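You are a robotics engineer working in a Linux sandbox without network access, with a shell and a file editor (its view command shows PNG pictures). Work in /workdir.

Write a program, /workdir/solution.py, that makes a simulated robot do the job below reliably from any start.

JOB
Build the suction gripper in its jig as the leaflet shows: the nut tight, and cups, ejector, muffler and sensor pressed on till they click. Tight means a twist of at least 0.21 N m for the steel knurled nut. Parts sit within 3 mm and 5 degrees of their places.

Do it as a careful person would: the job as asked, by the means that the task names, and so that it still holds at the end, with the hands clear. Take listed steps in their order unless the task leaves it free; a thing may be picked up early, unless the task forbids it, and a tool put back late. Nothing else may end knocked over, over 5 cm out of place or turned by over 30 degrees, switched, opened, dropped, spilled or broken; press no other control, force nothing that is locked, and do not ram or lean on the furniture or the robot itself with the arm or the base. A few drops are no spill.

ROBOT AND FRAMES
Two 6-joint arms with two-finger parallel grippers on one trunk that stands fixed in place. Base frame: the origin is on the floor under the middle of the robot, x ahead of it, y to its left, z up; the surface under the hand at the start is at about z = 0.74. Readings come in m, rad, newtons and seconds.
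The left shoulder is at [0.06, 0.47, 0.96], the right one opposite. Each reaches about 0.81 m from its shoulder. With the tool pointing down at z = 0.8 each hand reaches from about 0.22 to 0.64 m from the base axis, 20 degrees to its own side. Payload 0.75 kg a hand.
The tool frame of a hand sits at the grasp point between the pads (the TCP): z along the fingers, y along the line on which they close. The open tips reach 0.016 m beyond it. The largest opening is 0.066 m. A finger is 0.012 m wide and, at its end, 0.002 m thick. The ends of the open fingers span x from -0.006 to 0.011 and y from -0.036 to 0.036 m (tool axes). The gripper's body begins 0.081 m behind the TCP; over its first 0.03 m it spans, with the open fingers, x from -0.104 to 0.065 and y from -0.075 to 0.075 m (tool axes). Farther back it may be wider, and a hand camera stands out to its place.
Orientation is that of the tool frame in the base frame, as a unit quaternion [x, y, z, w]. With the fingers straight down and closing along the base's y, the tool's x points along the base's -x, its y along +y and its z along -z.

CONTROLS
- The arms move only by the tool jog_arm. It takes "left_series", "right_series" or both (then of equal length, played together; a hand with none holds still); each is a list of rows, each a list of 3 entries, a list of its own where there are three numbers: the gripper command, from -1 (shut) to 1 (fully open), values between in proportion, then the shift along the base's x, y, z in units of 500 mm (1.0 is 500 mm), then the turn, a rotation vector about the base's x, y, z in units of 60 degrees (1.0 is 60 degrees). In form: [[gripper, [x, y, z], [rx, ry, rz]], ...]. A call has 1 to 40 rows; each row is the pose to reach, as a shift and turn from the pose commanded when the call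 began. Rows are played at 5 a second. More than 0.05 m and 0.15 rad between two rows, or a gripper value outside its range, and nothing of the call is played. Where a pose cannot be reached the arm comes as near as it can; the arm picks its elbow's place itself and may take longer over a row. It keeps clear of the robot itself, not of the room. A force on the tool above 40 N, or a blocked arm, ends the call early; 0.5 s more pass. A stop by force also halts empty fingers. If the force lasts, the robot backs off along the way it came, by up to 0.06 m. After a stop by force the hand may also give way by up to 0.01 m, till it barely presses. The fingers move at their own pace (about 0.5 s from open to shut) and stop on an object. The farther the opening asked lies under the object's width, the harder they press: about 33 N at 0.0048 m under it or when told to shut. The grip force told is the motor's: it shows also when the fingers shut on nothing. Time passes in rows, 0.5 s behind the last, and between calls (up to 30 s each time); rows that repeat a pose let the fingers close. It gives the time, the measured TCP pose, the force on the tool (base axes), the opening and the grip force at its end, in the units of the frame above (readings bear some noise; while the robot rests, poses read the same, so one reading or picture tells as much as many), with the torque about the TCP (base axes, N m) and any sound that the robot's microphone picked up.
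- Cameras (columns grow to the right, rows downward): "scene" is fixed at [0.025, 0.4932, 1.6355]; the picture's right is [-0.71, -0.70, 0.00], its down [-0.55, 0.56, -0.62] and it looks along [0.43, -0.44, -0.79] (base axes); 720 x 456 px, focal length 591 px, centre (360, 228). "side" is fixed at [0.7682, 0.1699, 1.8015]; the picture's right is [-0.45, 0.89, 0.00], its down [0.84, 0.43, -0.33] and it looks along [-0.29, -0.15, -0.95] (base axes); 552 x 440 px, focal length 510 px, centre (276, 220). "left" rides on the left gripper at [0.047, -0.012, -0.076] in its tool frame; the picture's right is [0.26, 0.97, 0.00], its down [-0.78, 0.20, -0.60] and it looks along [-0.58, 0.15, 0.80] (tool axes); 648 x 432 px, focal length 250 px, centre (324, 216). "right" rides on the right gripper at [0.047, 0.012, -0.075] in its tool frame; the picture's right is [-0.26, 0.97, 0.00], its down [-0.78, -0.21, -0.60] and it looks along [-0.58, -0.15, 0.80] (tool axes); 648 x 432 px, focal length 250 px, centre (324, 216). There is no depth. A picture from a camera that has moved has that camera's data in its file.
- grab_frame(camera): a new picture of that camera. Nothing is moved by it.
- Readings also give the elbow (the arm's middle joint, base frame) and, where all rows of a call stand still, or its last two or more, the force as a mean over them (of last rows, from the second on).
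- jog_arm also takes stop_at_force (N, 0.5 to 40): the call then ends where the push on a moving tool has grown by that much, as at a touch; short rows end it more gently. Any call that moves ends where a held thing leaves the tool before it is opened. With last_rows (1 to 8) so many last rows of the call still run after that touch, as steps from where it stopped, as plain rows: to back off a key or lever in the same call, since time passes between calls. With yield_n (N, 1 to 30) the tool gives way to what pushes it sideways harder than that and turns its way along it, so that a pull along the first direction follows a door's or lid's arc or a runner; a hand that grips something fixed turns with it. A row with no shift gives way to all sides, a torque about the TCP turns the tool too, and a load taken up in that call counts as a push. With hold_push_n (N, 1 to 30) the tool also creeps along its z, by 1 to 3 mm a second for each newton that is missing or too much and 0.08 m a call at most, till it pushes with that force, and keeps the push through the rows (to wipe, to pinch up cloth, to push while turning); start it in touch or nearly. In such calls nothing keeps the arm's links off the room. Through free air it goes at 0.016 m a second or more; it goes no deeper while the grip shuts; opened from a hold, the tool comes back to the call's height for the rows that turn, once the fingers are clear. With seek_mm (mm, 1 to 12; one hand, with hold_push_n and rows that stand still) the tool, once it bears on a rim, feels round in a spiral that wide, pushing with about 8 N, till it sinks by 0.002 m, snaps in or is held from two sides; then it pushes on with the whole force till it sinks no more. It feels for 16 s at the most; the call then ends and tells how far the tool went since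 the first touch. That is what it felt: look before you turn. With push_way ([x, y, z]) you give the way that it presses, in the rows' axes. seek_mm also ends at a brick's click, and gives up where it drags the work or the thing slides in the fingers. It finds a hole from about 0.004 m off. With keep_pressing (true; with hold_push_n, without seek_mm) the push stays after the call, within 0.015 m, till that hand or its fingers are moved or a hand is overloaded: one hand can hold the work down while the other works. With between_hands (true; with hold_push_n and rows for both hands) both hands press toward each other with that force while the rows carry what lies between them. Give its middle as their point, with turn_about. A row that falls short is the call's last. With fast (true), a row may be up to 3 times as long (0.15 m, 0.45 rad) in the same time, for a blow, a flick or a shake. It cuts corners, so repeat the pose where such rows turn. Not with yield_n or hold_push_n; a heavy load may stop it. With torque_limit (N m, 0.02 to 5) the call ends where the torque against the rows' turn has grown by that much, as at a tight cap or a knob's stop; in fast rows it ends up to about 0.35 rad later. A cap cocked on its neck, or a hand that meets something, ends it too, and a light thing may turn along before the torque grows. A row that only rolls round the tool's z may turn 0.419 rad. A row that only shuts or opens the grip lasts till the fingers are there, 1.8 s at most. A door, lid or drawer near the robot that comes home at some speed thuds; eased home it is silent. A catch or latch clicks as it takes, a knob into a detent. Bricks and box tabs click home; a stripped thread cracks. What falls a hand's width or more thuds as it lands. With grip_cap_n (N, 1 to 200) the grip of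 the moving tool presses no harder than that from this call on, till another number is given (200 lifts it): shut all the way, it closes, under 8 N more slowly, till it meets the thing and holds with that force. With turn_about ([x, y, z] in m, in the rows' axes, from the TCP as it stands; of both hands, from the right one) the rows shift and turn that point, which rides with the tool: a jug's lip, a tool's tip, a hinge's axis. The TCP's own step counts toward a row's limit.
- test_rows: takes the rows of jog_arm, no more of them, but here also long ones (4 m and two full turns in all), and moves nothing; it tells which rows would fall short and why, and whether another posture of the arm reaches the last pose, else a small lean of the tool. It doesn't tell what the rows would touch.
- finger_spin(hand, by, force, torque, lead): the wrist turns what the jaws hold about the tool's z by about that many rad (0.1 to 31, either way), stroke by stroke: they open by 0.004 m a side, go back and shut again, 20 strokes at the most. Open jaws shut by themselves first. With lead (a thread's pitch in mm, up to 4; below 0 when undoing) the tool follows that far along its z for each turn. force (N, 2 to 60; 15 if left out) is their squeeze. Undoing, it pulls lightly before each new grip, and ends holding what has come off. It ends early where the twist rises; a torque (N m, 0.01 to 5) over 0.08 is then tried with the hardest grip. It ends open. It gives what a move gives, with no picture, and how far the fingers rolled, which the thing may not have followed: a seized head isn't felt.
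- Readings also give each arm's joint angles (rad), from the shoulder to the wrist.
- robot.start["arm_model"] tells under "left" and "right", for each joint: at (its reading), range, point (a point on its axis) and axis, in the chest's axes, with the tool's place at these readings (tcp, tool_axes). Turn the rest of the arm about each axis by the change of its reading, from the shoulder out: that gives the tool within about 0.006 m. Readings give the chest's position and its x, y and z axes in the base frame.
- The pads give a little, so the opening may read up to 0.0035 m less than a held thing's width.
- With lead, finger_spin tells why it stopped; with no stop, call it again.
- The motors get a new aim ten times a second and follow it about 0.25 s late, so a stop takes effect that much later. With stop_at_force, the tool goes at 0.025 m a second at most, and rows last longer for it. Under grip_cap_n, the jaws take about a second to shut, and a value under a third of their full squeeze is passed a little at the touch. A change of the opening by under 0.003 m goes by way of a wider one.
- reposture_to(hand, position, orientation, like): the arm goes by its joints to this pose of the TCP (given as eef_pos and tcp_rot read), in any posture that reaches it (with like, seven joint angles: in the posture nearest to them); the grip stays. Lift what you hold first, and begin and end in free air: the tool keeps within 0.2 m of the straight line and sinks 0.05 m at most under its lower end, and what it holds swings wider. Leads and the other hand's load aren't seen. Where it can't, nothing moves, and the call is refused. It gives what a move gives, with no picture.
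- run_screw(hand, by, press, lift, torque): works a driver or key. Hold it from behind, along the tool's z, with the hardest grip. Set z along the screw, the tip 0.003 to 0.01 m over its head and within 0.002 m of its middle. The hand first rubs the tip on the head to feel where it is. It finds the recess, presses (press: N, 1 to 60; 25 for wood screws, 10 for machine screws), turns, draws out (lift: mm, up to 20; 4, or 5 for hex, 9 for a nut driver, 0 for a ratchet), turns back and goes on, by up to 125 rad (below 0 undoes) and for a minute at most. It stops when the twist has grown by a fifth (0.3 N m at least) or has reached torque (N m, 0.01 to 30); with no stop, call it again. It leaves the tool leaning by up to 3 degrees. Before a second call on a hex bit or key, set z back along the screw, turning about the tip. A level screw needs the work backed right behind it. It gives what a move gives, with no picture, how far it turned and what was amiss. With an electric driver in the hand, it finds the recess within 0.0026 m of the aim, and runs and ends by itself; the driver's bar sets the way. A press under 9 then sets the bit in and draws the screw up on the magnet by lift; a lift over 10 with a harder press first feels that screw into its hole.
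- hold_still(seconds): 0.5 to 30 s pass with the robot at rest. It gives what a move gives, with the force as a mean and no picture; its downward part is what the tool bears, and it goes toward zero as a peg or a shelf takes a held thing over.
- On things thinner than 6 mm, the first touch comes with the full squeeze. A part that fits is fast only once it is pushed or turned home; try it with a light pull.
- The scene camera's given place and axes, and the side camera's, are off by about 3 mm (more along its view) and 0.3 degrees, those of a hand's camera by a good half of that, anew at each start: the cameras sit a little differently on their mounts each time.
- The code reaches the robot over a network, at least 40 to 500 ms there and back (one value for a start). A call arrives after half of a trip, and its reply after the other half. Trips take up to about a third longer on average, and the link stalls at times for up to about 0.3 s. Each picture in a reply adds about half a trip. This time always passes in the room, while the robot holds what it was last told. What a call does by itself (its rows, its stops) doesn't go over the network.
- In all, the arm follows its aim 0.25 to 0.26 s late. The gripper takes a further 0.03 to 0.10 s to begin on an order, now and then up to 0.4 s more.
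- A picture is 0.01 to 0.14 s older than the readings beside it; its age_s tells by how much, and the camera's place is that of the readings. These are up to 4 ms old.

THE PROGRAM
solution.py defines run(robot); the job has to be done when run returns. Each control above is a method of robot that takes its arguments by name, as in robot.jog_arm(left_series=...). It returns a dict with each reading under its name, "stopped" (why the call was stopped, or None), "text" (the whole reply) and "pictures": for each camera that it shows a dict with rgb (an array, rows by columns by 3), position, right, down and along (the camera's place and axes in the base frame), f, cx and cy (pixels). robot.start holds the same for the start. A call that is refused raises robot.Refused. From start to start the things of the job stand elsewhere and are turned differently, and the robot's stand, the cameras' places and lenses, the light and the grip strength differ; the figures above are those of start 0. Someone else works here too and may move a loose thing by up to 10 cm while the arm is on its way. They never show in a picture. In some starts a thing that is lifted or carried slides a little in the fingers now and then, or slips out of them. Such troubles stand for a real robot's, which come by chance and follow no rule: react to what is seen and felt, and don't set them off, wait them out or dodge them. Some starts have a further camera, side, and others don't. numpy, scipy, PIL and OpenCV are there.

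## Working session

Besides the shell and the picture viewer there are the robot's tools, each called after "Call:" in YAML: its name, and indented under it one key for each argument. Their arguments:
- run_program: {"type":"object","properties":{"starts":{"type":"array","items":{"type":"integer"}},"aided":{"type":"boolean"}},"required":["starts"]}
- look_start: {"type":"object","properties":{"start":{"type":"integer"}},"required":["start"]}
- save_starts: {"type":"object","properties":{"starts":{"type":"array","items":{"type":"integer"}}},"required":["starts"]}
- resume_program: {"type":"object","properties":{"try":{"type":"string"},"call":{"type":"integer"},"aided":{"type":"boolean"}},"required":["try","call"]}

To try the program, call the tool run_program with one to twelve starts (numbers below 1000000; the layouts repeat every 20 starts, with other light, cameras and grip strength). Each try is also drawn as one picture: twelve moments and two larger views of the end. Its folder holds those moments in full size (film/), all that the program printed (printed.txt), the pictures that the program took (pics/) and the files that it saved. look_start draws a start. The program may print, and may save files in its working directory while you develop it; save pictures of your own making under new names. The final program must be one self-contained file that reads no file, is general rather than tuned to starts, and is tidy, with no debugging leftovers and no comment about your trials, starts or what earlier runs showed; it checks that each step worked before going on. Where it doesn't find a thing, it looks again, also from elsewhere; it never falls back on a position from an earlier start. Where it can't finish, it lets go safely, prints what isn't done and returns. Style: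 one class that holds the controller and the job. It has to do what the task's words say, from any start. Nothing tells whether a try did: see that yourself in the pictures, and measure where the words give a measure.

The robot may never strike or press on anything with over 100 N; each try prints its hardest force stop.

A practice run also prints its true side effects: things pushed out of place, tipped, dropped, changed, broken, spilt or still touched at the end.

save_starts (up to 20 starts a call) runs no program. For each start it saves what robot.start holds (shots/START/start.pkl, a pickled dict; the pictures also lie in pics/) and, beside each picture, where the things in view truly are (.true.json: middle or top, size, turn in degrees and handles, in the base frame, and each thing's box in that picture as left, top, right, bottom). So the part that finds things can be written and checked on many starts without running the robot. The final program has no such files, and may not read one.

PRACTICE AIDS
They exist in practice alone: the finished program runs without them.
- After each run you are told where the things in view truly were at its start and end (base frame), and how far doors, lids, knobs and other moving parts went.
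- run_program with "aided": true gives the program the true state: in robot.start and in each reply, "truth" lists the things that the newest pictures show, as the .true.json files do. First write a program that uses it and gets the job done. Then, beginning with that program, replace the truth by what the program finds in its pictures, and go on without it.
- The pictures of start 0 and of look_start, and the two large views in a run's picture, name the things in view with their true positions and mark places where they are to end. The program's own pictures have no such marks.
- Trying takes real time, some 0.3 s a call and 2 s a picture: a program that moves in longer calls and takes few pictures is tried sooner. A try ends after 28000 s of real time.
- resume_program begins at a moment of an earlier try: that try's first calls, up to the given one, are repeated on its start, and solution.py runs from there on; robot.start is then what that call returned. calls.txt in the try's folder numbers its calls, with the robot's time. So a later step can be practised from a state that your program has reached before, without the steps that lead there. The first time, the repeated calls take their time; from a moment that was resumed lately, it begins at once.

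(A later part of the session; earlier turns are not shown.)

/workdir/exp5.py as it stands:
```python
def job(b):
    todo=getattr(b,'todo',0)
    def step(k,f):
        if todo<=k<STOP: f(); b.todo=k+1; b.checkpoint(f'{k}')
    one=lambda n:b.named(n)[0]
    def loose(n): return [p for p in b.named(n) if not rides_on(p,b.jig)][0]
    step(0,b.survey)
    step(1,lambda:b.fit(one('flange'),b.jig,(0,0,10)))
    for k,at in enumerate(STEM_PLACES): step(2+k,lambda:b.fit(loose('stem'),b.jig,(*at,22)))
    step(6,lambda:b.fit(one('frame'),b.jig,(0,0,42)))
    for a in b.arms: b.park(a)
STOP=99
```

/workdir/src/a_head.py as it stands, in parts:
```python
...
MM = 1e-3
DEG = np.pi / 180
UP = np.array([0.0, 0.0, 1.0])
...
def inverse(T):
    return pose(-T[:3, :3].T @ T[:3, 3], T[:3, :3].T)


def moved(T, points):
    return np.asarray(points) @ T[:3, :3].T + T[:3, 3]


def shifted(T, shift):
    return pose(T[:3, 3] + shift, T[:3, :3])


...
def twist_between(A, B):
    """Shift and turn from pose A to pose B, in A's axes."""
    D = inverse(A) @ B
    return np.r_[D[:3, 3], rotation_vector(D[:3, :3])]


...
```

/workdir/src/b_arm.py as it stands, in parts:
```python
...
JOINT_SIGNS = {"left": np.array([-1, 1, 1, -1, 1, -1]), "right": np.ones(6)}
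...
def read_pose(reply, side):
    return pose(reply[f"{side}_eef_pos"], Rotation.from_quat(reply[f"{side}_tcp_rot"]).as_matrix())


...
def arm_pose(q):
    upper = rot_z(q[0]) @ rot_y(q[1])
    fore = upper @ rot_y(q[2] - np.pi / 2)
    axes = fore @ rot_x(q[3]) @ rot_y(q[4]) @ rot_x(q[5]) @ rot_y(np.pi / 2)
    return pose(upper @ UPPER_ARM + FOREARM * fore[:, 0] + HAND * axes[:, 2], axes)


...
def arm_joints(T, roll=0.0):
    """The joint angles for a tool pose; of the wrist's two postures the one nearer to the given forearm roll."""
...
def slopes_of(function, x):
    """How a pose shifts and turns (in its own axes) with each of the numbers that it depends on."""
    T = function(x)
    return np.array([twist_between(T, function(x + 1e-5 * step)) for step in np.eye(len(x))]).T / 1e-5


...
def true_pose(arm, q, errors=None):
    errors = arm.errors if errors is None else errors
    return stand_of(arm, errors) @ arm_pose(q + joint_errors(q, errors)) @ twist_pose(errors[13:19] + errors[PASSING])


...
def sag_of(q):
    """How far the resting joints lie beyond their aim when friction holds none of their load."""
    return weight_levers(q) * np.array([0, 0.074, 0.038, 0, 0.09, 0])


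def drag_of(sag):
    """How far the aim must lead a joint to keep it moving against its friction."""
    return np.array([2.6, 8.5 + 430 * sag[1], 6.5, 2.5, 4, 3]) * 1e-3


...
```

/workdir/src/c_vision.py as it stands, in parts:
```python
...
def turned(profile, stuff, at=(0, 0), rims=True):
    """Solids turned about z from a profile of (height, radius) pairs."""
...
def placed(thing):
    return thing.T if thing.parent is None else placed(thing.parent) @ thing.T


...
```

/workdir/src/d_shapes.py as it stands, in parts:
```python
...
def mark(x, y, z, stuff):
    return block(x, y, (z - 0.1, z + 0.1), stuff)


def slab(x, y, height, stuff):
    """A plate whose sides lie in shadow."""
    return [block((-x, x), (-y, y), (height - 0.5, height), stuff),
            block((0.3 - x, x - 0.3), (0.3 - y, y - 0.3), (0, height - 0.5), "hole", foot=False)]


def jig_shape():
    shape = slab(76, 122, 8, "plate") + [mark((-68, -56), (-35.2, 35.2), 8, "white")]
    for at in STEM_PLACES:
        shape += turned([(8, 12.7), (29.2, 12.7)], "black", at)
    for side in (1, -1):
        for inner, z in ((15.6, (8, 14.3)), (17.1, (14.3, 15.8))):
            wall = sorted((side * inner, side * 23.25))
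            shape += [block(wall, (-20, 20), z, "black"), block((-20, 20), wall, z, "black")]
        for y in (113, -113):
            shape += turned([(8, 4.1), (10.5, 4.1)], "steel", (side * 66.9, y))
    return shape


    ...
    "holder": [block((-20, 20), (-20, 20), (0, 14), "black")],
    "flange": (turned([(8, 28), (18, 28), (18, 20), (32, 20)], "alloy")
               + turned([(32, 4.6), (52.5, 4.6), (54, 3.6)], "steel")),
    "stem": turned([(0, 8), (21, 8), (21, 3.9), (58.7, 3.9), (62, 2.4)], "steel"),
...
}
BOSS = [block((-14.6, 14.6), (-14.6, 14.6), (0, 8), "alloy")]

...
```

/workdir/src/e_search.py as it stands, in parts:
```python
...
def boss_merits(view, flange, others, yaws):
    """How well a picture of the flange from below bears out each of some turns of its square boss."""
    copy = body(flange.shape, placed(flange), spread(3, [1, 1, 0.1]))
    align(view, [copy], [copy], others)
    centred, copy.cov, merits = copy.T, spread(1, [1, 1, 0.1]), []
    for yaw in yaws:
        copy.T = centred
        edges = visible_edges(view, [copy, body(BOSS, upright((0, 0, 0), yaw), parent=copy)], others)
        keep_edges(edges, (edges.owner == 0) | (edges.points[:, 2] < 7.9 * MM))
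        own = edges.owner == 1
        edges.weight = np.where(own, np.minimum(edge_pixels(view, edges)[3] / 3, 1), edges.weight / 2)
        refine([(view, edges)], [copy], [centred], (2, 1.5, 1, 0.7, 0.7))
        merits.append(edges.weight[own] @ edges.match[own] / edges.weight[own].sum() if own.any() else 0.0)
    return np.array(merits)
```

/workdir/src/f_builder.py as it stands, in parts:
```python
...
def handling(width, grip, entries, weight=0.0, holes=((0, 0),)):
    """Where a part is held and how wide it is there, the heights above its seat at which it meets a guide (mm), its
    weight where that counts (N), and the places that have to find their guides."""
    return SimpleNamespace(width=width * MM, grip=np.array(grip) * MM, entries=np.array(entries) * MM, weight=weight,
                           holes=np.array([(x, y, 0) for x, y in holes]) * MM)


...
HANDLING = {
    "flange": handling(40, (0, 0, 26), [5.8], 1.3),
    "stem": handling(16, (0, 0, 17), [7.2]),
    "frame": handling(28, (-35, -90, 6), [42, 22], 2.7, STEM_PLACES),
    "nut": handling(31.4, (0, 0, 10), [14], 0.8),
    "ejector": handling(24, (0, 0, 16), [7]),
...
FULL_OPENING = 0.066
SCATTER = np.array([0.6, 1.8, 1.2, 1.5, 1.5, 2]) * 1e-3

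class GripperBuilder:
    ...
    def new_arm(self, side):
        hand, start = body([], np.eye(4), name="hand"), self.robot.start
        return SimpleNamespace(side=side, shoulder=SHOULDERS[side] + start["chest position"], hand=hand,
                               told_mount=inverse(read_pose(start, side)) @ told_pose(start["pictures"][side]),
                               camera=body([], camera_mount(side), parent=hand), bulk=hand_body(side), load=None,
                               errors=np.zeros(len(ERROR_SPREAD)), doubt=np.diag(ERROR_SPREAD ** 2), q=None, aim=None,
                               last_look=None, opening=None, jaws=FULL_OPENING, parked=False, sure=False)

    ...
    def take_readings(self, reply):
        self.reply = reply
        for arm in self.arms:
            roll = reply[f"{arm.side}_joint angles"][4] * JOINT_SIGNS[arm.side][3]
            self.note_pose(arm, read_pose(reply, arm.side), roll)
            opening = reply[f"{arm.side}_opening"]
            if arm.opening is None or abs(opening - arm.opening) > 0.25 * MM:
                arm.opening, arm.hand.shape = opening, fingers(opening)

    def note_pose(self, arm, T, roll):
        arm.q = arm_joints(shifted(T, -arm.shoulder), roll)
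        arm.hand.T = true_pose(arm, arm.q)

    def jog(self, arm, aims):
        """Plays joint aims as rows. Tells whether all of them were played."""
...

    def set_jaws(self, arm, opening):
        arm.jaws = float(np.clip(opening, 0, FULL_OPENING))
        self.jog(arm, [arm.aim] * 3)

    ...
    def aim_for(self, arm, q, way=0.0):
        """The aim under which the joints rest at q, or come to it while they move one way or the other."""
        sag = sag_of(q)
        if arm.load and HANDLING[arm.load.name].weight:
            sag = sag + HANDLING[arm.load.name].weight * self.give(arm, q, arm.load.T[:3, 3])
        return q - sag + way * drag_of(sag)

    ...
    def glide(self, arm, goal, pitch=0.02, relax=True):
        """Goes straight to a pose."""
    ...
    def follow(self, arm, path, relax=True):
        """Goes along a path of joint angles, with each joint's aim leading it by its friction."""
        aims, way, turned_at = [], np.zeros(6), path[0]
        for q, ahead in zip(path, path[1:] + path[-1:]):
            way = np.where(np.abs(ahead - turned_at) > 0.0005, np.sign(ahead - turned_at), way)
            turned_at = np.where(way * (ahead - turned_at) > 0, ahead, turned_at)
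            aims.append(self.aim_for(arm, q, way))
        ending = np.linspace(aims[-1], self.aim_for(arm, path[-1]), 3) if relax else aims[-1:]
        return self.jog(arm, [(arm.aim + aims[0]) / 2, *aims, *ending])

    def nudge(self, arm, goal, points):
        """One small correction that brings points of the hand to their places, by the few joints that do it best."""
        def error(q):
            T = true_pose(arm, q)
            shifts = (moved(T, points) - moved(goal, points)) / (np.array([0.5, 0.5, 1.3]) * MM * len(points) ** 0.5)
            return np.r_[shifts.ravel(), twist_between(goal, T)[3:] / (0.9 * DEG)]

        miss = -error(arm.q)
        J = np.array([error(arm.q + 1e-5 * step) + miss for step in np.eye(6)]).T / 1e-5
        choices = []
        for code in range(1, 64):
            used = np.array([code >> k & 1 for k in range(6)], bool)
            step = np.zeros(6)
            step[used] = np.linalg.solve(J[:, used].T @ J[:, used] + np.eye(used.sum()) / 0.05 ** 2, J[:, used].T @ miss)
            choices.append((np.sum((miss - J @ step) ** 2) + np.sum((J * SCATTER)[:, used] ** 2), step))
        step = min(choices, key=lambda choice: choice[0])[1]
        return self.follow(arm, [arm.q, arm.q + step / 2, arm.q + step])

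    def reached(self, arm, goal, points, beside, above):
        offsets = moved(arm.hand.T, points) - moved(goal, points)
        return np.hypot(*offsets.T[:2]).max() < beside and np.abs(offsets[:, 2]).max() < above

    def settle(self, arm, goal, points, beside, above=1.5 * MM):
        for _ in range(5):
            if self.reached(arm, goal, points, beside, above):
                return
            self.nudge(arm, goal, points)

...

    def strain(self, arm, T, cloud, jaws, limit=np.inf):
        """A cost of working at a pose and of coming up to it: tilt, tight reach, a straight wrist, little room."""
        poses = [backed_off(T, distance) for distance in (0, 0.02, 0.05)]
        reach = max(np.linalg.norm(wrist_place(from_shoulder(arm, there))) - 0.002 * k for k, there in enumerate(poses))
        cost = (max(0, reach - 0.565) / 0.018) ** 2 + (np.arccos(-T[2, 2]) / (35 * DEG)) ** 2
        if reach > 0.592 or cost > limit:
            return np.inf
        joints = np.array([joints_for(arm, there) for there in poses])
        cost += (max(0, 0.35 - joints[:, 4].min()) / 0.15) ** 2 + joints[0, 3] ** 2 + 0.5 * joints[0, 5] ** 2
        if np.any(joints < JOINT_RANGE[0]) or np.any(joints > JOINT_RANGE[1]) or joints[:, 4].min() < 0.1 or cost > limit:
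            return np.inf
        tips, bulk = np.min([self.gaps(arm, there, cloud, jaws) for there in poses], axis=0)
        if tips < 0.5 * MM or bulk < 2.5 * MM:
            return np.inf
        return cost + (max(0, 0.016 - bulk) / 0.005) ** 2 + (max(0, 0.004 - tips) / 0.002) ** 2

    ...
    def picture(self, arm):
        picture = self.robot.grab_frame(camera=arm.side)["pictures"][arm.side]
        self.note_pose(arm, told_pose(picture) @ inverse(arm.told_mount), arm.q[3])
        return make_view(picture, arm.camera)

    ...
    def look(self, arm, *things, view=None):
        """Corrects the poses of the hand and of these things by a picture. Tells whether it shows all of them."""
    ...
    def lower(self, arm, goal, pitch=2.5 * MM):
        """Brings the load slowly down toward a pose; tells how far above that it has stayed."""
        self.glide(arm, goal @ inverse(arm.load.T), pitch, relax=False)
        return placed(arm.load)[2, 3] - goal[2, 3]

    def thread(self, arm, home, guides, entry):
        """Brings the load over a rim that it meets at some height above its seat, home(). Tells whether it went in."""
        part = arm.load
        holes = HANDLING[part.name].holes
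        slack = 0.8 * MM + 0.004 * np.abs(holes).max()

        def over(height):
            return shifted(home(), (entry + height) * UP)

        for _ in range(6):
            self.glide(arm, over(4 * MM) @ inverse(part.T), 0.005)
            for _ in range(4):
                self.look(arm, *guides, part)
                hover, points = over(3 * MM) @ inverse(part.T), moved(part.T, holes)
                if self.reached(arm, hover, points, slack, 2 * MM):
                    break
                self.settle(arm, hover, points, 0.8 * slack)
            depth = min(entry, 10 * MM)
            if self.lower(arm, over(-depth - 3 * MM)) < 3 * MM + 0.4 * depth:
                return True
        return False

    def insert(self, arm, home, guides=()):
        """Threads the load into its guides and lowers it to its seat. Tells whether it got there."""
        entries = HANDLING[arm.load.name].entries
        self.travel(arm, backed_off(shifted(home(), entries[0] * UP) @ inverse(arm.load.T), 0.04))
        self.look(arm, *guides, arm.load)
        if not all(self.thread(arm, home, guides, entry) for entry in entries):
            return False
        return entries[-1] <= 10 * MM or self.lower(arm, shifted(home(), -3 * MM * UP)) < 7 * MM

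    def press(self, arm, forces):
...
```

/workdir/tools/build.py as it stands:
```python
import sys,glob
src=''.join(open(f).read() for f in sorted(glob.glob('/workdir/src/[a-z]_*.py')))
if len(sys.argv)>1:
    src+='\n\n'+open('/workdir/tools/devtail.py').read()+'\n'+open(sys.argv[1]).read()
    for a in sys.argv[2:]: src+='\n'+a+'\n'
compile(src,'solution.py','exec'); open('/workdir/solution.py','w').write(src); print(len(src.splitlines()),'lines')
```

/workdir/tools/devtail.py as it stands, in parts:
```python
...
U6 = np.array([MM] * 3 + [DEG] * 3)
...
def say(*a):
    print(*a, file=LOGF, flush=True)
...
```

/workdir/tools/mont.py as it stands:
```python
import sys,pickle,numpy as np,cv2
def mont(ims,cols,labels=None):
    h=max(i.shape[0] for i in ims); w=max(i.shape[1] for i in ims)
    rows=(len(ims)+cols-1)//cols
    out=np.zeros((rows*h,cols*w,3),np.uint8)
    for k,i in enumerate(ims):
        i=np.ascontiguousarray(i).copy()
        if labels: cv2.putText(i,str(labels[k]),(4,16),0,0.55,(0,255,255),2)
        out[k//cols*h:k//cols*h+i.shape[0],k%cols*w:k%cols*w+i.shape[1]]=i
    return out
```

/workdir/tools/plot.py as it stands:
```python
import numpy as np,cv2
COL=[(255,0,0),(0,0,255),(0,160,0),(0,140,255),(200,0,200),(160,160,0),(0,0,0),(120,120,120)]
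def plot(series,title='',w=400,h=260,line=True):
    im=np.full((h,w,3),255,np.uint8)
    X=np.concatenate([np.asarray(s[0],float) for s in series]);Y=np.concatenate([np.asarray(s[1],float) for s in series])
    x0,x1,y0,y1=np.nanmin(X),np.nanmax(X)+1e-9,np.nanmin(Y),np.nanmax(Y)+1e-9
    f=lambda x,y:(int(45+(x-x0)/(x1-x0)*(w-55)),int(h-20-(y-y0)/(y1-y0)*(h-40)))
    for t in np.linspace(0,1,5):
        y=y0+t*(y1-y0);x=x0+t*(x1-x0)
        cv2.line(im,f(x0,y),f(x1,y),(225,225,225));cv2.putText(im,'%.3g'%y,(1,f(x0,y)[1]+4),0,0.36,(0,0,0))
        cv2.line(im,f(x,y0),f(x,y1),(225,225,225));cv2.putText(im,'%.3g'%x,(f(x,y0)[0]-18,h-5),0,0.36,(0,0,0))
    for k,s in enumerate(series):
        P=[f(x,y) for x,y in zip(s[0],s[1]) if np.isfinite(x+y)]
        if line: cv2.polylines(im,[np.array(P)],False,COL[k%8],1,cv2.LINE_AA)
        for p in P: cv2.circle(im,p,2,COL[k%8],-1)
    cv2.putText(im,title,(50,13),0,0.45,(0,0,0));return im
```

Call:
run_program:
  starts: [0]
  aided: true

```text
start 0: the program ran to its end; ended at 263 s after 150 calls; force stops 0; side effects: none; picture: runs/020_start0/film.png
truly, at the start (base frame, m): round tool flange middle [0.415, -0.173, 0.767], turned -69.0 degrees; orange gripper frame middle [0.606, -0.197, 0.761], turned -93.0 degrees; steel cup stem middle [0.594, 0.439, 0.779], turned -90.0 degrees; red spring sleeve middle [0.534, 0.439, 0.758], turned -90.0 degrees; steel cup stem middle [0.595, 0.384, 0.779], turned -90.0 degrees; red spring sleeve middle [0.535, 0.384, 0.758], turned -90.0 degrees; steel cup stem middle [0.595, 0.329, 0.779], turned -90.0 degrees; red spring sleeve middle [0.535, 0.329, 0.758], turned -90.0 degrees; steel cup stem middle [0.596, 0.274, 0.779], turned -90.0 degrees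; red spring sleeve middle [0.536, 0.274, 0.758], turned -90.0 degrees; blue suction cup middle [0.474, 0.438, 0.764], turned -90.0 degrees; blue suction cup middle [0.475, 0.383, 0.764], turned -90.0 degrees; blue suction cup middle [0.475, 0.328, 0.764], turned -90.0 degrees; blue suction cup middle [0.476, 0.273, 0.764], turned -90.0 degrees; steel knurled nut middle [0.403, -0.247, 0.747], turned -90.0 degrees; black vacuum ejector middle [0.464, -0.295, 0.752], turned -112.0 degrees
truly, at the end (base frame, m): round tool flange middle [0.415, -0.173, 0.767], turned -69.0 degrees; orange gripper frame middle [0.606, -0.197, 0.761], turned -93.0 degrees; steel cup stem middle [0.594, 0.439, 0.779], turned -90.0 degrees; red spring sleeve middle [0.534, 0.439, 0.758], turned -90.0 degrees; steel cup stem middle [0.595, 0.384, 0.779], turned -90.0 degrees; red spring sleeve middle [0.535, 0.384, 0.758], turned -90.0 degrees; steel cup stem middle [0.595, 0.329, 0.779], turned -90.0 degrees; red spring sleeve middle [0.535, 0.329, 0.758], turned -90.0 degrees; steel cup stem middle [0.596, 0.274, 0.779], turned -90.0 degrees; red spring sleeve middle [0.536, 0.274, 0.758], turned -90.0 degrees; blue suction cup middle [0.474, 0.438, 0.764], turned -90.0 degrees; blue suction cup middle [0.475, 0.383, 0.764], turned -90.0 degrees; blue suction cup middle [0.475, 0.328, 0.764], turned -90.0 degrees; blue suction cup middle [0.476, 0.273, 0.764], turned -90.0 degrees; steel knurled nut middle [0.403, -0.247, 0.747], turned -90.0 degrees; black vacuum ejector middle [0.464, -0.295, 0.752], turned -112.0 degrees
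calls 150
```

```bash
cd /workdir && cat > /tmp/n3.py <<'EOF'
exec(open('/workdir/tools/dev.py').read())
out=pickle.load(open(sys.argv[1],'rb'))
print(out[0][1])
import itertools
for tag,g in itertools.groupby(out,key=lambda o:o[0]):
    g=list(g); E=np.array([(np.delete(o[6],2)-o[2]-sag_of(o[2]))*1e3 for o in g]).round(0).astype(int)
    print(tag)
    for j in (0,1,2,4): print('   ',j,E[:,j])
    print('    z',np.array([o[7][2]*1e3-900 for o in g]).round(1))
    print('    Fr',np.array([np.hypot(*o[3][:2])*np.sign(o[3][0]) for o in g]).round(0))
EOF
python3 /tmp/n3.py runs/020_start0/noise.pkl; grep '#' runs/020_start0/log.txt | cut -c1-200 | head
```

```text
[ 0.816  0.953  0.597 -0.19   1.43   0.907]
1x10
    0 [-3  3 -3  3 -3  3 -3  3 -3  2 -5  2 -5  3 -5  2 -3  3]
    1 [2 2 2 2 2 2 2 2 2 2 2 2 2 2 0 0 0 0]
    2 [-6 -6 -9 -8 -4 -4 -6 -6 -6 -6 -6 -6 -6 -6 -4 -6 -2  8]
    4 [ 2  4  6  2  2  2  2  2  2  0  0  0  0  0  0  0  0 -5]
    z [-2.5 -2.5 -1.7 -1.9 -2.3 -2.3 -2.4 -2.4 -2.2 -2.2 -2.1 -2.1 -2.  -1.8 -2.2 -2.  -2.2 -5.7]
    Fr [ 10.   1. -19.  15.  21.   9. -14.   9. -15.  11. -14.   8. -13.  -2.  14.  10.  20.  22.]
10x10
    0 [-3  5 -3  5 -3  3 -3  3 -3  3 -1  3 -3  3 -3  2 -3  3]
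    1 [ 0 -2 -2 -2 -2 -2 -2 -2 -2 -2 -4 -4 -2 -4 -4 -4 -4 -4]
    2 [  3  17  -2  -2  -9   1 -20  -1   6   3  -1  -1 -11  -2  -8   3  -2   1]
    4 [ -5 -10   0   0   4   0   9   0  -3  -1   2   0   6   0   4  -1   0   0]
    z [-3.6 -8.  -1.9 -1.6  0.4 -2.8  3.9 -1.8 -3.6 -2.9 -1.3 -1.4  2.  -1.1  1.1 -1.8 -0.4 -1.6]
    Fr [-19.  26. -19.  20.  -8.  22. -25.  20.   5. -18.  11.  10. -21.  11.  -8.  20. -11.  12.]
1x2
    0 [1 3 1 2 0 2 0 2 0 2 0 2 0 2 0 2 0 2]
    1 [-4 -4 -4 -4 -4 -4 -4 -4 -4 -5 -5 -5 -5 -5 -5 -5 -5 -5]
    2 [-2 -2 -2 -2 -2 -2 -1 -1 -1 -1  1  1  1  1  3  3  3  3]
    4 [ 2  2  2  0  0  0  0  0  0  0  0  0  0 -1 -1 -1 -1 -1]
    z [-0.2  0.   0.  -0.1 -0.1 -0.2 -0.2 -0.3 -0.3 -0.5 -0.6 -0.6 -0.6 -0.7 -0.8 -0.9 -1.  -1. ]
    Fr [-19.   9.   6.  10.   9.  12.  10.  12.  11.  13.  13.   6.  14.  17.  14.  16.   6.   7.]
1x.7
    0 [1 2 1 2 1 2 1 2 1 2 1 2 1 2 1 2 1 0]
    1 [-5 -5 -5 -5 -5 -5 -5 -5 -5 -5 -5 -5 -5 -5 -5 -5 -5 -5]
    2 [3 3 3 5 5 5 5 5 1 1 1 1 1 1 1 1 1 1]
    4 [-1 -1 -1 -3 -3 -3 -3 -3 -1 -1 -1 -1 -1 -1 -1 -1 -1 -1]
    z [-1.  -1.  -1.  -1.  -1.2 -1.2 -1.2 -1.2  0.   0.1  0.1  0.2  0.2  0.2  0.2  0.2  0.2  0.2]
    Fr [  7.   8.   7.  16.  11.   8.   7.   9. -10.  -4.  -6.   2.   1.   2.   2.   3.   2.   3.]
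8x.7
    0 [-4  2 -3  3 -3  3 -3  3 -3  3 -3  3 -3  3 -3  3 -3  3]
    1 [-5 -5 -5 -5 -7 -7 -5 -5 -5 -5 -5 -5 -5 -5 -5 -5 -7 -5]
    2 [ 1 -1 -1  1  1  1 -6 -2 -2  1 -2 -4 -4 -1 -1 -2  5  3]
    4 [-1 -1 -1 -1 -1 -1  2  0  0 -1 -1  2  2  0  0  0 -3 -3]
    z [ 0.2  0.2  0.4 -0.3  0.1  0.2  1.8  0.8  0.9 -0.3  1.2  1.5  1.6  0.5  0.4  1.1 -0.8 -0.6]
    Fr [ -4.  -3. -12.  -2.  -6.   6. -22.  -0.  -6. -20. -12.  -1. -17.   6.   5.  -0.   3.  -6.]
20x.3
    0 [-3  3 -3  2 -3  3 -3  3 -3  3 -3  2 -1  3 -3  3 -3  3]
    1 [-7 -5 -5 -7 -7 -5 -5 -5 -5 -5 -5 -5 -5 -5 -5 -5 -5 -7]
    2 [-1 -1 -2  3  1 -8 -4 -4 -1 -2 -6  3 -6 -2 -2 -4  3  1]
    4 [ 0  0  0 -1 -1  2  2  2 -1  0  2 -1  2  2  0  2 -1 -1]
    z [ 0.5  0.7  1.  -0.6  0.3  2.5  1.4  1.5  0.8  1.2  1.5 -1.   1.5  1.1  1.1  1.3 -0.4 -0.2]
    Fr [ -2.  -1.  -5.  10.  -1.  -8.  -9.  -0.  -9. -10. -13.  10. -19.  -1.   3.  -6.   0.  -2.]
roll
    0 [3 2 2 2 2 2 2 2 2 2 2 2 2 2 2 2 2 2]
    1 [-7 -5 -7 -5 -7 -5 -5 -7 -7 -7 -7 -5 -7 -7 -5 -5 -7 -5]
    2 [  1   1   1   1  -1 -13 -20   3   3   3   3   1   1  13  -8  -8  -4  -6]
    4 [-1 -1 -3  0  0  7 11 -5 -5 -1 -1  2  2 -8  6  6  2  2]
    z [ 0.   0.   0.   0.   0.4  4.2  6.1 -0.4 -0.4 -0.2 -0.2 -0.1  0.1 -3.3  2.2  2.3  1.8  1.7]
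    Fr [ -8. -13.   5. -20.   4.   1.   9.  18.  -5.  17.  -3. -20.  -5.  10. -24.   1.  16. -15.]
stopf
    0 [-3  3 -3  3 -5  2 -3  3 -3  2 -5  3 -3  3 -3  3 -5  3]
    1 [-5 -5 -5 -5 -7 -7 -7 -7 -7 -7 -7 -7 -7 -7 -7 -7 -7 -7]
    2 [-6 -6 -8 -2 10  6  8  8  6  8 10 12 12 12  8  8  8  8]
    4 [  2   2   6   4  -7  -5  -5  -5  -5  -8  -8 -10 -10 -10  -7  -7  -7  -7]
    z [ 2.1  2.   2.7  1.  -2.2 -1.4 -1.5 -1.6 -1.2 -1.7 -2.  -2.6 -2.5 -2.5 -1.3 -1.4 -1.2 -1.1]
    Fr [-20.  15. -23.  17.  19.  -0.  19.   7. -14.  13.  21.  -1.  11.   2. -18.   7. -15.   5.]
```

```bash
cd /workdir && grep -E "stem|flange|jaws|checkpoint" runs/016_start12/log.txt | grep -v "match\|route" | sed -E 's/moved \[[^]]*\]//' | cut -c1-190 | sed -n 1,140p
```

```text
3 jaws 36.0 -> 36.0 force 0.0
5 jaws 66.0 -> 65.8 force 0.1
9 jaws 36.0 -> 35.9 force 0.0
11 jaws 66.0 -> 66.2 force 0.1
=== checkpoint 0 38 clock 89.8 cpu 15
       flange ok [0.7  0.96] v1.0  at [ 462.52 -160.56  739.93] true [ 482. -160.  767.] yaw -14.0 tilt 0 d [19.5   0.56  0.07]
       flange ok [0.71 0.94] v1.0  at [ 462.46 -160.38  739.9 ] true [ 482. -160.  767.] yaw -14.0 tilt 0 d [19.57  0.39  0.1 ]
       flange ok [0.62 0.91] v1.0  at [ 462.54 -160.29  739.87] true [ 482. -160.  767.] yaw -14.0 tilt 0 d [19.52  0.26  0.13]
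48 jaws 0.0 -> 38.6 force 31.3
       flange ok [0.65 0.91] v1.0  at [ 462.63 -160.39  739.86] true [ 482. -160.  767.] yaw -15.0 tilt 0 d [19.45  0.32  0.14]
       flange ok [0.74 0.96] v1.0  at [521.07  19.87 793.55] true [526.  24. 821.] yaw 0.0 tilt 1 d [4.95 4.22 0.45]
       flange ok [0.7  0.96] v1.0  at [529.88  24.07 760.61] true [534.  29. 788.] yaw 0.0 tilt 1 d [3.98 5.16 0.39]
       flange ok [0.7  0.96] v1.0  at [530.31  25.25 760.21] true [535.  30. 788.] yaw 0.0 tilt 1 d [4.68 5.04 0.8 ]
68 jaws 52.0 -> 51.4 force 0.0
       flange ok [0.83 0.98] v1.0  at [531.3   24.79 748.96] true [535.  30. 777.] yaw 0.0 tilt 0 d [3.88 5.27 1.04]
=== checkpoint 1 71 clock 158.0 cpu 20
       stem ok [0.74 0.58] v0.9  at [659.   276.28 747.61] true [643. 289. 779.] yaw 10.0 tilt 0 d [-16.07  12.75   0.39]
       stem ok [0.84 0.5 ] v0.9  at [658.67 276.14 747.63] true [643. 289. 779.] yaw 10.0 tilt 0 d [-15.79  12.89   0.37]
       stem ok [0.8  0.54] v0.9  at [658.52 275.99 747.66] true [643. 289. 779.] yaw 10.0 tilt 0 d [-15.66  13.06   0.34]
80 jaws 0.0 -> 14.5 force 31.0
       stem ok [0.81 0.56] v0.9  at [658.7 276.2 747.7] true [643. 289. 779.] yaw 10.0 tilt 0 d [-15.86  12.77   0.3 ]
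       stem ok [0.88 0.47] v1.0  at [378.32   2.61 769.64] true [383.  -4. 803.] yaw -25.0 tilt 0 d [ 5.02 -7.01  2.37]
90 jaws 28.0 -> 28.4 force 0.2
       stem ok [0.85 0.41] v1.0  at [378.51   0.96 739.96] true [385.  -6. 771.] yaw -25.0 tilt 0 d [ 6.5  -6.98  0.04]
       stem ok [0.83 0.46] v1.0  at [378.71   0.34 739.93] true [385.  -6. 771.] yaw -25.0 tilt 0 d [ 6.3  -6.34  0.07]
       stem ok [0.82 0.5 ] v1.0  at [378.61   0.57 739.86] true [385.  -6. 771.] yaw -25.0 tilt 0 d [ 6.4  -6.53  0.14]
       stem ok [0.8  0.59] v1.0  at [378.7    0.91 739.73] true [385.  -6. 771.] yaw -25.0 tilt 0 d [ 6.29 -6.84  0.27]
107 jaws 0.0 -> 14.6 force 31.2
       stem ok [0.84 0.56] v1.0  at [379.72   0.44 739.72] true [386.  -7. 771.] yaw -25.0 tilt 0 d [ 6.29 -7.38  0.28]
       stem ok [0.9  0.73] v1.0  at [549.52 -75.97 806.68] true [561. -69. 840.] yaw -30.0 tilt 0 d [12.05  7.12  2.32]
       stem ok [0.88 0.68] v1.0  at [555.31 -66.82 777.34] true [566. -60. 810.] yaw -30.0 tilt 1 d [10.64  6.83  1.66]
       stem ok [0.88 0.66] v1.0  at [554.89 -67.52 771.51] true [566. -61. 804.] yaw -30.0 tilt 0 d [11.35  6.69  1.49]
121 jaws 28.0 -> 28.9 force 0.1
       stem ok [0.82 0.65] v0.9  at [554.28 -67.36 759.86] true [566. -60. 793.] yaw -30.0 tilt 0 d [11.66  7.37  2.14]
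=== checkpoint 2 124 clock 266.3 cpu 26
       stem ok [0.85 0.45] v0.9  at [654.03 330.3  747.53] true [635. 343. 779.] yaw 10.0 tilt 0 d [-19.21  12.65   0.47]
       stem ok [0.86 0.5 ] v0.9  at [653.97 330.37 747.53] true [635. 343. 779.] yaw 10.0 tilt 0 d [-19.14  12.58   0.47]
       stem ok [0.86 0.55] v0.9  at [653.58 330.25 747.69] true [635. 343. 779.] yaw 10.0 tilt 0 d [-18.69  12.69   0.31]
134 jaws 0.0 -> 14.8 force 30.9
       stem ok [0.84 0.57] v0.9  at [653.54 329.75 747.73] true [634. 342. 779.] yaw 10.0 tilt 0 d [-19.61  12.21   0.27]
       stem ok [0.85 0.61] v1.0  at [484.7  -54.87 806.71] true [495. -52. 840.] yaw -30.0 tilt 0 d [9.96 2.8  2.29]
       stem ok [0.85 0.62] v1.0  at [493.14 -63.8  775.9 ] true [504. -61. 809.] yaw -31.0 tilt 1 d [10.73  2.64  2.1 ]
       stem ok [0.85 0.61] v1.0  at [492.33 -62.96 773.83] true [503. -60. 807.] yaw -31.0 tilt 1 d [10.49  2.81  2.18]
152 jaws 28.0 -> 28.6 force 0.0
       stem ok [0.86 0.58] v0.8  at [492.46 -62.41 760.15] true [504. -60. 793.] yaw -31.0 tilt 0 d [11.49  2.42  1.85]
=== checkpoint 3 155 clock 327.8 cpu 29
       stem ok [0.82 0.47] v0.9  at [648.14 384.67 747.63] true [625. 397. 779.] yaw 10.0 tilt 0 d [-23.2   12.32   0.37]
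       stem ok [0.85 0.45] v0.9  at [648.39 384.78 747.62] true [625. 397. 779.] yaw 10.0 tilt 0 d [-23.51  12.18   0.38]
       stem ok [0.83 0.52] v0.9  at [648.14 384.96 747.6 ] true [625. 397. 779.] yaw 10.0 tilt 0 d [-23.26  11.97   0.4 ]
166 jaws 0.0 -> 14.5 force 30.9
       stem ok [0.83 0.58] v0.9  at [648.04 384.9  747.53] true [625. 397. 779.] yaw 10.0 tilt 0 d [-23.11  12.03   0.47]
       stem ok [0.89 0.67] v1.0  at [581.7  112.39 807.39] true [578. 121. 840.] yaw -15.0 tilt 0 d [-3.42  8.4   1.61]
       stem ok [0.88 0.71] v1.0  at [586.67 110.25 775.14] true [584. 120. 808.] yaw -15.0 tilt 0 d [-2.71  9.68  1.86]
       stem ok [0.88 0.7 ] v1.0  at [585.79 110.83 772.65] true [583. 120. 806.] yaw -15.0 tilt 0 d [-2.85  9.13  2.35]
178 jaws 28.0 -> 28.5 force 0.0
       stem ok [0.86 0.66] v0.9  at [585.69 110.89 759.83] true [583. 120. 793.] yaw -15.0 tilt 0 d [-2.53  9.06  2.17]
=== checkpoint 4 181 clock 375.6 cpu 32
       stem ok [0.77 0.53] v0.9  at [642.47 439.32 747.49] true [615. 451. 779.] yaw 10.0 tilt 0 d [-27.54  11.64   0.51]
       stem ok [0.81 0.47] v0.9  at [642.56 439.17 747.46] true [615. 451. 779.] yaw 10.0 tilt 0 d [-27.64  11.75   0.54]
       stem ok [0.79 0.54] v0.9  at [642.59 439.48 747.4 ] true [615. 451. 779.] yaw 10.0 tilt 0 d [-27.7   11.42   0.6 ]
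191 jaws 0.0 -> 14.7 force 31.1
       stem ok [0.84 0.63] v0.9  at [642.93 439.07 747.29] true [616. 451. 779.] yaw 10.0 tilt 0 d [-27.04  11.83   0.71]
       stem ok [0.86 0.54] v1.0  at [486.19 119.18 809.78] true [483. 121. 842.] yaw -15.0 tilt 1 d [-2.59  1.49  1.23]
       stem ok [0.9 0.6] v1.0  at [490.17 117.98 777.29] true [488. 120. 810.] yaw -15.0 tilt 1 d [-2.18  1.92  1.71]
       stem ok [0.9  0.57] v1.0  at [490.16 118.01 772.03] true [488. 119. 804.] yaw -15.0 tilt 1 d [-2.18  0.94  0.97]
203 jaws 28.0 -> 28.6 force 0.1
       stem ok [0.72 0.52] v0.9  at [490.07 118.32 759.96] true [487. 120. 793.] yaw -15.0 tilt 0 d [-3.06  1.73  2.04]
=== checkpoint 5 206 clock 420.9 cpu 35
218 jaws 0.0 -> 27.7 force 31.2
240 jaws 40.0 -> 39.3 force 0.0
=== checkpoint 6 243 clock 493.8 cpu 40
```

```bash
cd /workdir
python3 - <<'EOF'
import re
def sub(f,a,b,n=1):
    s=open(f).read(); assert s.count(a)>=1,(f,a); assert n!=1 or s.count(a)==1,(f,a,s.count(a)); open(f,'w').write(s.replace(a,b))
d='src/d_shapes.py'
sub(d,'shape = slab(76, 122, 8, "plate") + [mark((-68, -56), (-35.2, 35.2), 8, "white")]','shape = slab(76, 122, 10, "plate") + [mark((-68, -56), (-35.2, 35.2), 10, "white")]')
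sub(d,'turned([(8, 12.7), (29.2, 12.7)], "black", at)','turned([(10, 12.7), (31.2, 12.7)], "black", at)')
sub(d,'((15.6, (8, 14.3)), (17.1, (14.3, 15.8)))','((15.6, (10, 16.3)), (17.1, (16.3, 17.8)))')
sub(d,'turned([(8, 4.1), (10.5, 4.1)], "steel"','turned([(10, 4.1), (12.5, 4.1)], "steel"')
sub(d,'[(8, 28), (18, 28), (18, 20), (32, 20)]','[(9, 28), (19, 28), (19, 20), (33, 20)]')
sub(d,'[(32, 4.6), (52.5, 4.6), (54, 3.6)]','[(33, 4.6), (52.5, 4.6), (54, 3.6)]')
sub(d,'(-14.6, 14.6), (0, 8), "alloy")','(-14.6, 14.6), (0, 9), "alloy")')
sub('src/e_search.py','< 7.9 * MM','< 8.9 * MM')
f='src/f_builder.py'
sub(f,'handling(40, (0, 0, 26), [5.8], 1.3)','handling(40, (0, 0, 27), [7.8], 1.3)')
sub(f,'handling(16, (0, 0, 17), [7.2])','handling(16, (0, 0, 17), [9.2])')
sub(f,'[42, 22], 2.7','[41, 21], 2.7')
sub(f,'handling(31.4, (0, 0, 10), [14], 0.8)','handling(31.4, (0, 0, 10), [13], 0.8)')
sub(f,'SCATTER = np.array([0.6, 1.8, 1.2, 1.5, 1.5, 2]) * 1e-3','SCATTER = np.array([0.5, 1.2, 1.8, 1.5, 1.3, 2]) * 1e-3')
sub(f,'last_look=None, opening=None','bias=np.zeros(6), last_look=None, opening=None')
sub(f,'''            roll = reply[f"{arm.side}_joint angles"][4] * JOINT_SIGNS[arm.side][3]
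            self.note_pose(arm, read_pose(reply, arm.side), roll)
''','''            joints = np.delete(reply[f"{arm.side}_joint angles"], 2) * JOINT_SIGNS[arm.side]
            self.note_pose(arm, read_pose(reply, arm.side), joints)
''')
sub(f,'''    def note_pose(self, arm, T, roll):
        arm.q = arm_joints(shifted(T, -arm.shoulder), roll)
''','''    def note_pose(self, arm, T, joints):
        """Merges a reading of the tool's pose with one of the joints: each is rounded, in its own way."""
        weights = np.repeat([8, 0.85], 3)
        J = slopes_of(arm_pose, joints) * weights[:, None]
        miss = twist_between(arm_pose(joints), shifted(T, -arm.shoulder)) * weights
        arm.q = joints + np.linalg.solve(J.T @ J + np.eye(6), J.T @ miss)
''')
sub(f,'inverse(arm.told_mount), arm.q[3])','inverse(arm.told_mount), arm.q)')
sub(f,'        return q - sag + way * drag_of(sag)','        return q - sag - arm.bias + way * drag_of(sag)')
sub(f,'''        return self.jog(arm, [(arm.aim + aims[0]) / 2, *aims, *ending])
''','''        whole = self.jog(arm, [(arm.aim + aims[0]) / 2, *aims, *ending])
        if whole and relax:
            arm.bias = np.clip(arm.bias + 0.35 * np.clip(arm.q - path[-1], -0.008, 0.008), -0.012, 0.012)
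        return whole
''')
s=open(f).read()
a=s.index('    def nudge('); b=s.index('    def reached(')
s=s[:a]+'''    def short_step(self, arm, goal, points, upward=1.3 * MM):
        """The step of the joints that brings points of the hand to their places. Each joint that moves adds its own
        scatter, while friction holds the others still, so only those are moved that are worth it."""
        def error(q):
            T = true_pose(arm, q)
            shifts = (moved(T, points) - moved(goal, points)) / [0.5 * MM, 0.5 * MM, upward] / len(points) ** 0.5
            return np.r_[shifts.ravel(), twist_between(goal, T)[3:] / (0.9 * DEG)]

        miss = -error(arm.q)
        J = np.array([error(arm.q + 1e-5 * step) + miss for step in np.eye(6)]).T / 1e-5
        scatter = np.c_[np.diag(SCATTER), np.linalg.pinv(slopes_of(arm_pose, arm.q))[:, :3] * 0.4 * MM]
        choices = []
        for code in range(1, 64):
            used = np.array([code >> k & 1 for k in range(6)], bool)
            step = np.zeros(6)
            step[used] = np.linalg.solve(J[:, used].T @ J[:, used] + np.eye(used.sum()) / 0.1 ** 2, J[:, used].T @ miss)
            choices.append((np.sum((miss - J @ step) ** 2) + np.sum((J[:, used] @ scatter[used]) ** 2), step))
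        return min(choices, key=lambda choice: choice[0])[1]

    def nudge(self, arm, goal, points):
        return self.follow(arm, list(np.linspace(arm.q, arm.q + self.short_step(arm, goal, points), 3)))

'''+s[b:]
s=s.replace('''        for _ in range(5):
            if self.reached(arm, goal, points, beside, above):''','''        for _ in range(4):
            if self.reached(arm, goal, points, beside, above):''')
s=s.replace('''    def strain(self, arm, T, cloud, jaws, limit=np.inf):''','''    def strain(self, arm, T, cloud, jaws, limit=np.inf):''')
s=s.replace('''        cost = (max(0, reach - 0.565) / 0.018) ** 2 + (np.arccos(-T[2, 2]) / (35 * DEG)) ** 2
''','''        cost = (max(0, reach - 0.5) / 0.045) ** 2 + (max(0, reach - 0.565) / 0.018) ** 2
        cost += (np.arccos(-T[2, 2]) / (40 * DEG)) ** 2
''')
a=s.index('    def thread('); b=s.index('    def insert(')
s=s[:a]+'''    def height_of(self, part, seat):
        """How far the highest of a part's holes still is above its seat."""
        holes = HANDLING[part.name].holes
        return (moved(placed(part), holes) - moved(seat, holes))[:, 2].max()

    def thread(self, arm, home, guides, entry):
        """Brings the load over a rim that it meets at some height above its seat, home(). Tells whether it went in."""
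        part = arm.load
        holes = HANDLING[part.name].holes
        slack, depth = 0.7 * MM + 0.004 * np.abs(holes).max(), min(entry, 7 * MM)

        def over(height):
            return shifted(home(), (entry + height) * UP) @ inverse(part.T)

        for _ in range(6):
            self.glide(arm, over(3.5 * MM), 0.005)
            for _ in range(3):
                self.look(arm, *guides, part)
                if self.reached(arm, over(3 * MM), moved(part.T, holes), slack, 1.8 * MM):
                    break
                self.settle(arm, over(3 * MM), moved(part.T, holes), 0.85 * slack)
            step = self.short_step(arm, over(-depth - 2 * MM), moved(part.T, holes), 2 * MM)
            self.follow(arm, list(np.linspace(arm.q, arm.q + step, 7)), relax=False)
            self.look(arm, *guides, part)
            if self.height_of(part, home()) < entry - 3 * MM:
                return True
        return False

'''+s[b:]
s=s.replace('''        return entries[-1] <= 10 * MM or self.lower(arm, shifted(home(), -3 * MM * UP)) < 7 * MM
''','''        return self.lower(arm, shifted(home(), -3 * MM * UP)) < 6 * MM
''')
open(f,'w').write(s)
t='tools/devtail.py'
sub(t,"    def set_jaws(","""    def height_of(s, part, seat):
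        h = super().height_of(part, seat); say('      height', round(h * 1e3, 1), 'off', twist_between(seat, placed(part)) / U6, 'bias', [a.bias * 1e3 for a in s.arms if a.load is part]); return h
    def set_jaws(""")
sub('exp5.py','(0,0,42)','(0,0,43)')
EOF
python3 tools/build.py exp5.py
```

```text
1596 lines
```

Call:
run_program:
  starts: [12,3,7]
  aided: true

```text
start 12: the program ran to its end; ended at 190 s after 85 calls; force stops 0; side effects: tool flange is still touched; picture: runs/021_start12/film.png
truly, at the start (base frame, m): round tool flange middle [0.482, -0.16, 0.767], turned -104.0 degrees; orange gripper frame middle [0.594, -0.211, 0.761], turned -90.0 degrees; steel cup stem middle [0.615, 0.451, 0.779], turned -80.0 degrees; red spring sleeve middle [0.556, 0.441, 0.758], turned -80.0 degrees; steel cup stem middle [0.624, 0.397, 0.779], turned -80.0 degrees; red spring sleeve middle [0.565, 0.387, 0.758], turned -80.0 degrees; steel cup stem middle [0.634, 0.343, 0.779], turned -80.0 degrees; red spring sleeve middle [0.575, 0.333, 0.758], turned -80.0 degrees; steel cup stem middle [0.643, 0.289, 0.779], turned -80.0 degrees; red spring sleeve middle [0.584, 0.278, 0.758], turned -80.0 degrees; blue suction cup middle [0.497, 0.431, 0.764], turned -80.0 degrees; blue suction cup middle [0.506, 0.376, 0.764], turned -80.0 degrees; blue suction cup middle [0.516, 0.322, 0.764], turned -80.0 degrees; blue suction cup middle [0.525, 0.268, 0.764], turned -80.0 degrees; steel knurled nut middle [0.402, -0.146, 0.747], turned -114.0 degrees; black vacuum ejector middle [0.459, -0.229, 0.752], turned -87.0 degrees
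truly, at the end (base frame, m): round tool flange middle [0.536, 0.031, 0.778], turned 1.0 degrees; orange gripper frame middle [0.594, -0.211, 0.761], turned -90.0 degrees; steel cup stem middle [0.615, 0.451, 0.779], turned -80.0 degrees; red spring sleeve middle [0.556, 0.441, 0.758], turned -80.0 degrees; steel cup stem middle [0.624, 0.397, 0.779], turned -80.0 degrees; red spring sleeve middle [0.565, 0.387, 0.758], turned -80.0 degrees; steel cup stem middle [0.634, 0.343, 0.779], turned -80.0 degrees; red spring sleeve middle [0.575, 0.333, 0.758], turned -80.0 degrees; steel cup stem middle [0.643, 0.289, 0.779], turned -80.0 degrees; red spring sleeve middle [0.584, 0.278, 0.758], turned -80.0 degrees; blue suction cup middle [0.497, 0.431, 0.764], turned -80.0 degrees; blue suction cup middle [0.506, 0.376, 0.764], turned -80.0 degrees; blue suction cup middle [0.516, 0.322, 0.764], turned -80.0 degrees; blue suction cup middle [0.525, 0.268, 0.764], turned -80.0 degrees; steel knurled nut middle [0.402, -0.146, 0.747], turned -114.0 degrees; black vacuum ejector middle [0.459, -0.229, 0.752], turned -87.0 degrees
:b.fit(one('flange'),b.jig,(0,0,10)))
                  ~~~~~^^^^^^^^^^^^^^^^^^^^^^^^^^^^^^
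  File "solution.py", line 1481, in fit
    raise RuntimeError("insert failed")
RuntimeError: insert failed

calls 85

start 3: the program ran to its end; ended at 181 s after 91 calls; force stops 0; side effects: tool flange is still touched; picture: runs/021_start3/film.png
truly, at the start (base frame, m): round tool flange middle [0.399, -0.139, 0.767], turned -58.0 degrees; orange gripper frame middle [0.63, -0.214, 0.761], turned -75.0 degrees; steel cup stem middle [0.53, 0.381, 0.779], turned -86.0 degrees; red spring sleeve middle [0.471, 0.378, 0.758], turned -86.0 degrees; steel cup stem middle [0.534, 0.327, 0.779], turned -86.0 degrees; red spring sleeve middle [0.474, 0.323, 0.758], turned -86.0 degrees; steel cup stem middle [0.538, 0.272, 0.779], turned -86.0 degrees; red spring sleeve middle [0.478, 0.268, 0.758], turned -86.0 degrees; steel cup stem middle [0.541, 0.217, 0.779], turned -86.0 degrees; red spring sleeve middle [0.481, 0.213, 0.758], turned -86.0 degrees; blue suction cup middle [0.411, 0.374, 0.764], turned -86.0 degrees; blue suction cup middle [0.414, 0.319, 0.764], turned -86.0 degrees; blue suction cup middle [0.418, 0.264, 0.764], turned -86.0 degrees; blue suction cup middle [0.421, 0.209, 0.764], turned -86.0 degrees; steel knurled nut middle [0.489, -0.233, 0.747], turned -94.0 degrees; black vacuum ejector middle [0.378, -0.301, 0.752], turned -67.0 degrees
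truly, at the end (base frame, m): round tool flange middle [0.536, 0.03, 0.782], turned 2.0 degrees; orange gripper frame middle [0.63, -0.214, 0.761], turned -75.0 degrees; steel cup stem middle [0.53, 0.381, 0.779], turned -86.0 degrees; red spring sleeve middle [0.471, 0.378, 0.758], turned -86.0 degrees; steel cup stem middle [0.534, 0.327, 0.779], turned -86.0 degrees; red spring sleeve middle [0.474, 0.323, 0.758], turned -86.0 degrees; steel cup stem middle [0.538, 0.272, 0.779], turned -86.0 degrees; red spring sleeve middle [0.478, 0.268, 0.758], turned -86.0 degrees; steel cup stem middle [0.541, 0.217, 0.779], turned -86.0 degrees; red spring sleeve middle [0.481, 0.213, 0.758], turned -86.0 degrees; blue suction cup middle [0.411, 0.374, 0.764], turned -86.0 degrees; blue suction cup middle [0.414, 0.319, 0.764], turned -86.0 degrees; blue suction cup middle [0.418, 0.264, 0.764], turned -86.0 degrees; blue suction cup middle [0.421, 0.209, 0.764], turned -86.0 degrees; steel knurled nut middle [0.489, -0.233, 0.747], turned -94.0 degrees; black vacuum ejector middle [0.378, -0.301, 0.752], turned -67.0 degrees
:b.fit(one('flange'),b.jig,(0,0,10)))
                  ~~~~~^^^^^^^^^^^^^^^^^^^^^^^^^^^^^^
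  File "solution.py", line 1481, in fit
    raise RuntimeError("insert failed")
RuntimeError: insert failed

calls 91

start 7: the program ran to its end; ended at 93 s after 40 calls; force stops 0; side effects: none; picture: runs/021_start7/film.png
truly, at the start (base frame, m): round tool flange middle [0.42, -0.123, 0.767], turned -57.0 degrees; orange gripper frame middle [0.622, -0.192, 0.761], turned -95.0 degrees; steel cup stem middle [0.556, 0.423, 0.779], turned -69.0 degrees; red spring sleeve middle [0.499, 0.401, 0.758], turned -69.0 degrees; steel cup stem middle [0.575, 0.371, 0.779], turned -69.0 degrees; red spring sleeve middle [0.519, 0.35, 0.758], turned -69.0 degrees; steel cup stem middle [0.594, 0.32, 0.779], turned -69.0 degrees; red spring sleeve middle [0.538, 0.298, 0.758], turned -69.0 degrees; steel cup stem middle [0.614, 0.268, 0.779], turned -69.0 degrees; red spring sleeve middle [0.558, 0.247, 0.758], turned -69.0 degrees; blue suction cup middle [0.443, 0.38, 0.764], turned -69.0 degrees; blue suction cup middle [0.463, 0.329, 0.764], turned -69.0 degrees; blue suction cup middle [0.482, 0.277, 0.764], turned -69.0 degrees; blue suction cup middle [0.502, 0.226, 0.764], turned -69.0 degrees; steel knurled nut middle [0.458, -0.21, 0.747], turned -91.0 degrees; black vacuum ejector middle [0.381, -0.23, 0.752], turned -83.0 degrees
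truly, at the end (base frame, m): round tool flange middle [0.378, -0.161, 0.767], turned -58.0 degrees; orange gripper frame middle [0.622, -0.192, 0.761], turned -95.0 degrees; steel cup stem middle [0.556, 0.423, 0.779], turned -69.0 degrees; red spring sleeve middle [0.499, 0.401, 0.758], turned -69.0 degrees; steel cup stem middle [0.575, 0.371, 0.779], turned -69.0 degrees; red spring sleeve middle [0.519, 0.35, 0.758], turned -69.0 degrees; steel cup stem middle [0.594, 0.32, 0.779], turned -69.0 degrees; red spring sleeve middle [0.538, 0.298, 0.758], turned -69.0 degrees; steel cup stem middle [0.614, 0.268, 0.779], turned -69.0 degrees; red spring sleeve middle [0.558, 0.247, 0.758], turned -69.0 degrees; blue suction cup middle [0.443, 0.38, 0.764], turned -69.0 degrees; blue suction cup middle [0.463, 0.329, 0.764], turned -69.0 degrees; blue suction cup middle [0.482, 0.277, 0.764], turned -69.0 degrees; blue suction cup middle [0.502, 0.226, 0.764], turned -69.0 degrees; steel knurled nut middle [0.458, -0.21, 0.747], turned -91.0 degrees; black vacuum ejector middle [0.381, -0.23, 0.752], turned -83.0 degrees
self.fetch(part, placed(base) @ local)
                ~~~~~~~~~~^^^^^^^^^^^^^^^^^^^^^^^^^^^^
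  File "solution.py", line 1465, in fetch
    raise RuntimeError("pick failed")
RuntimeError: pick failed

calls 40
```

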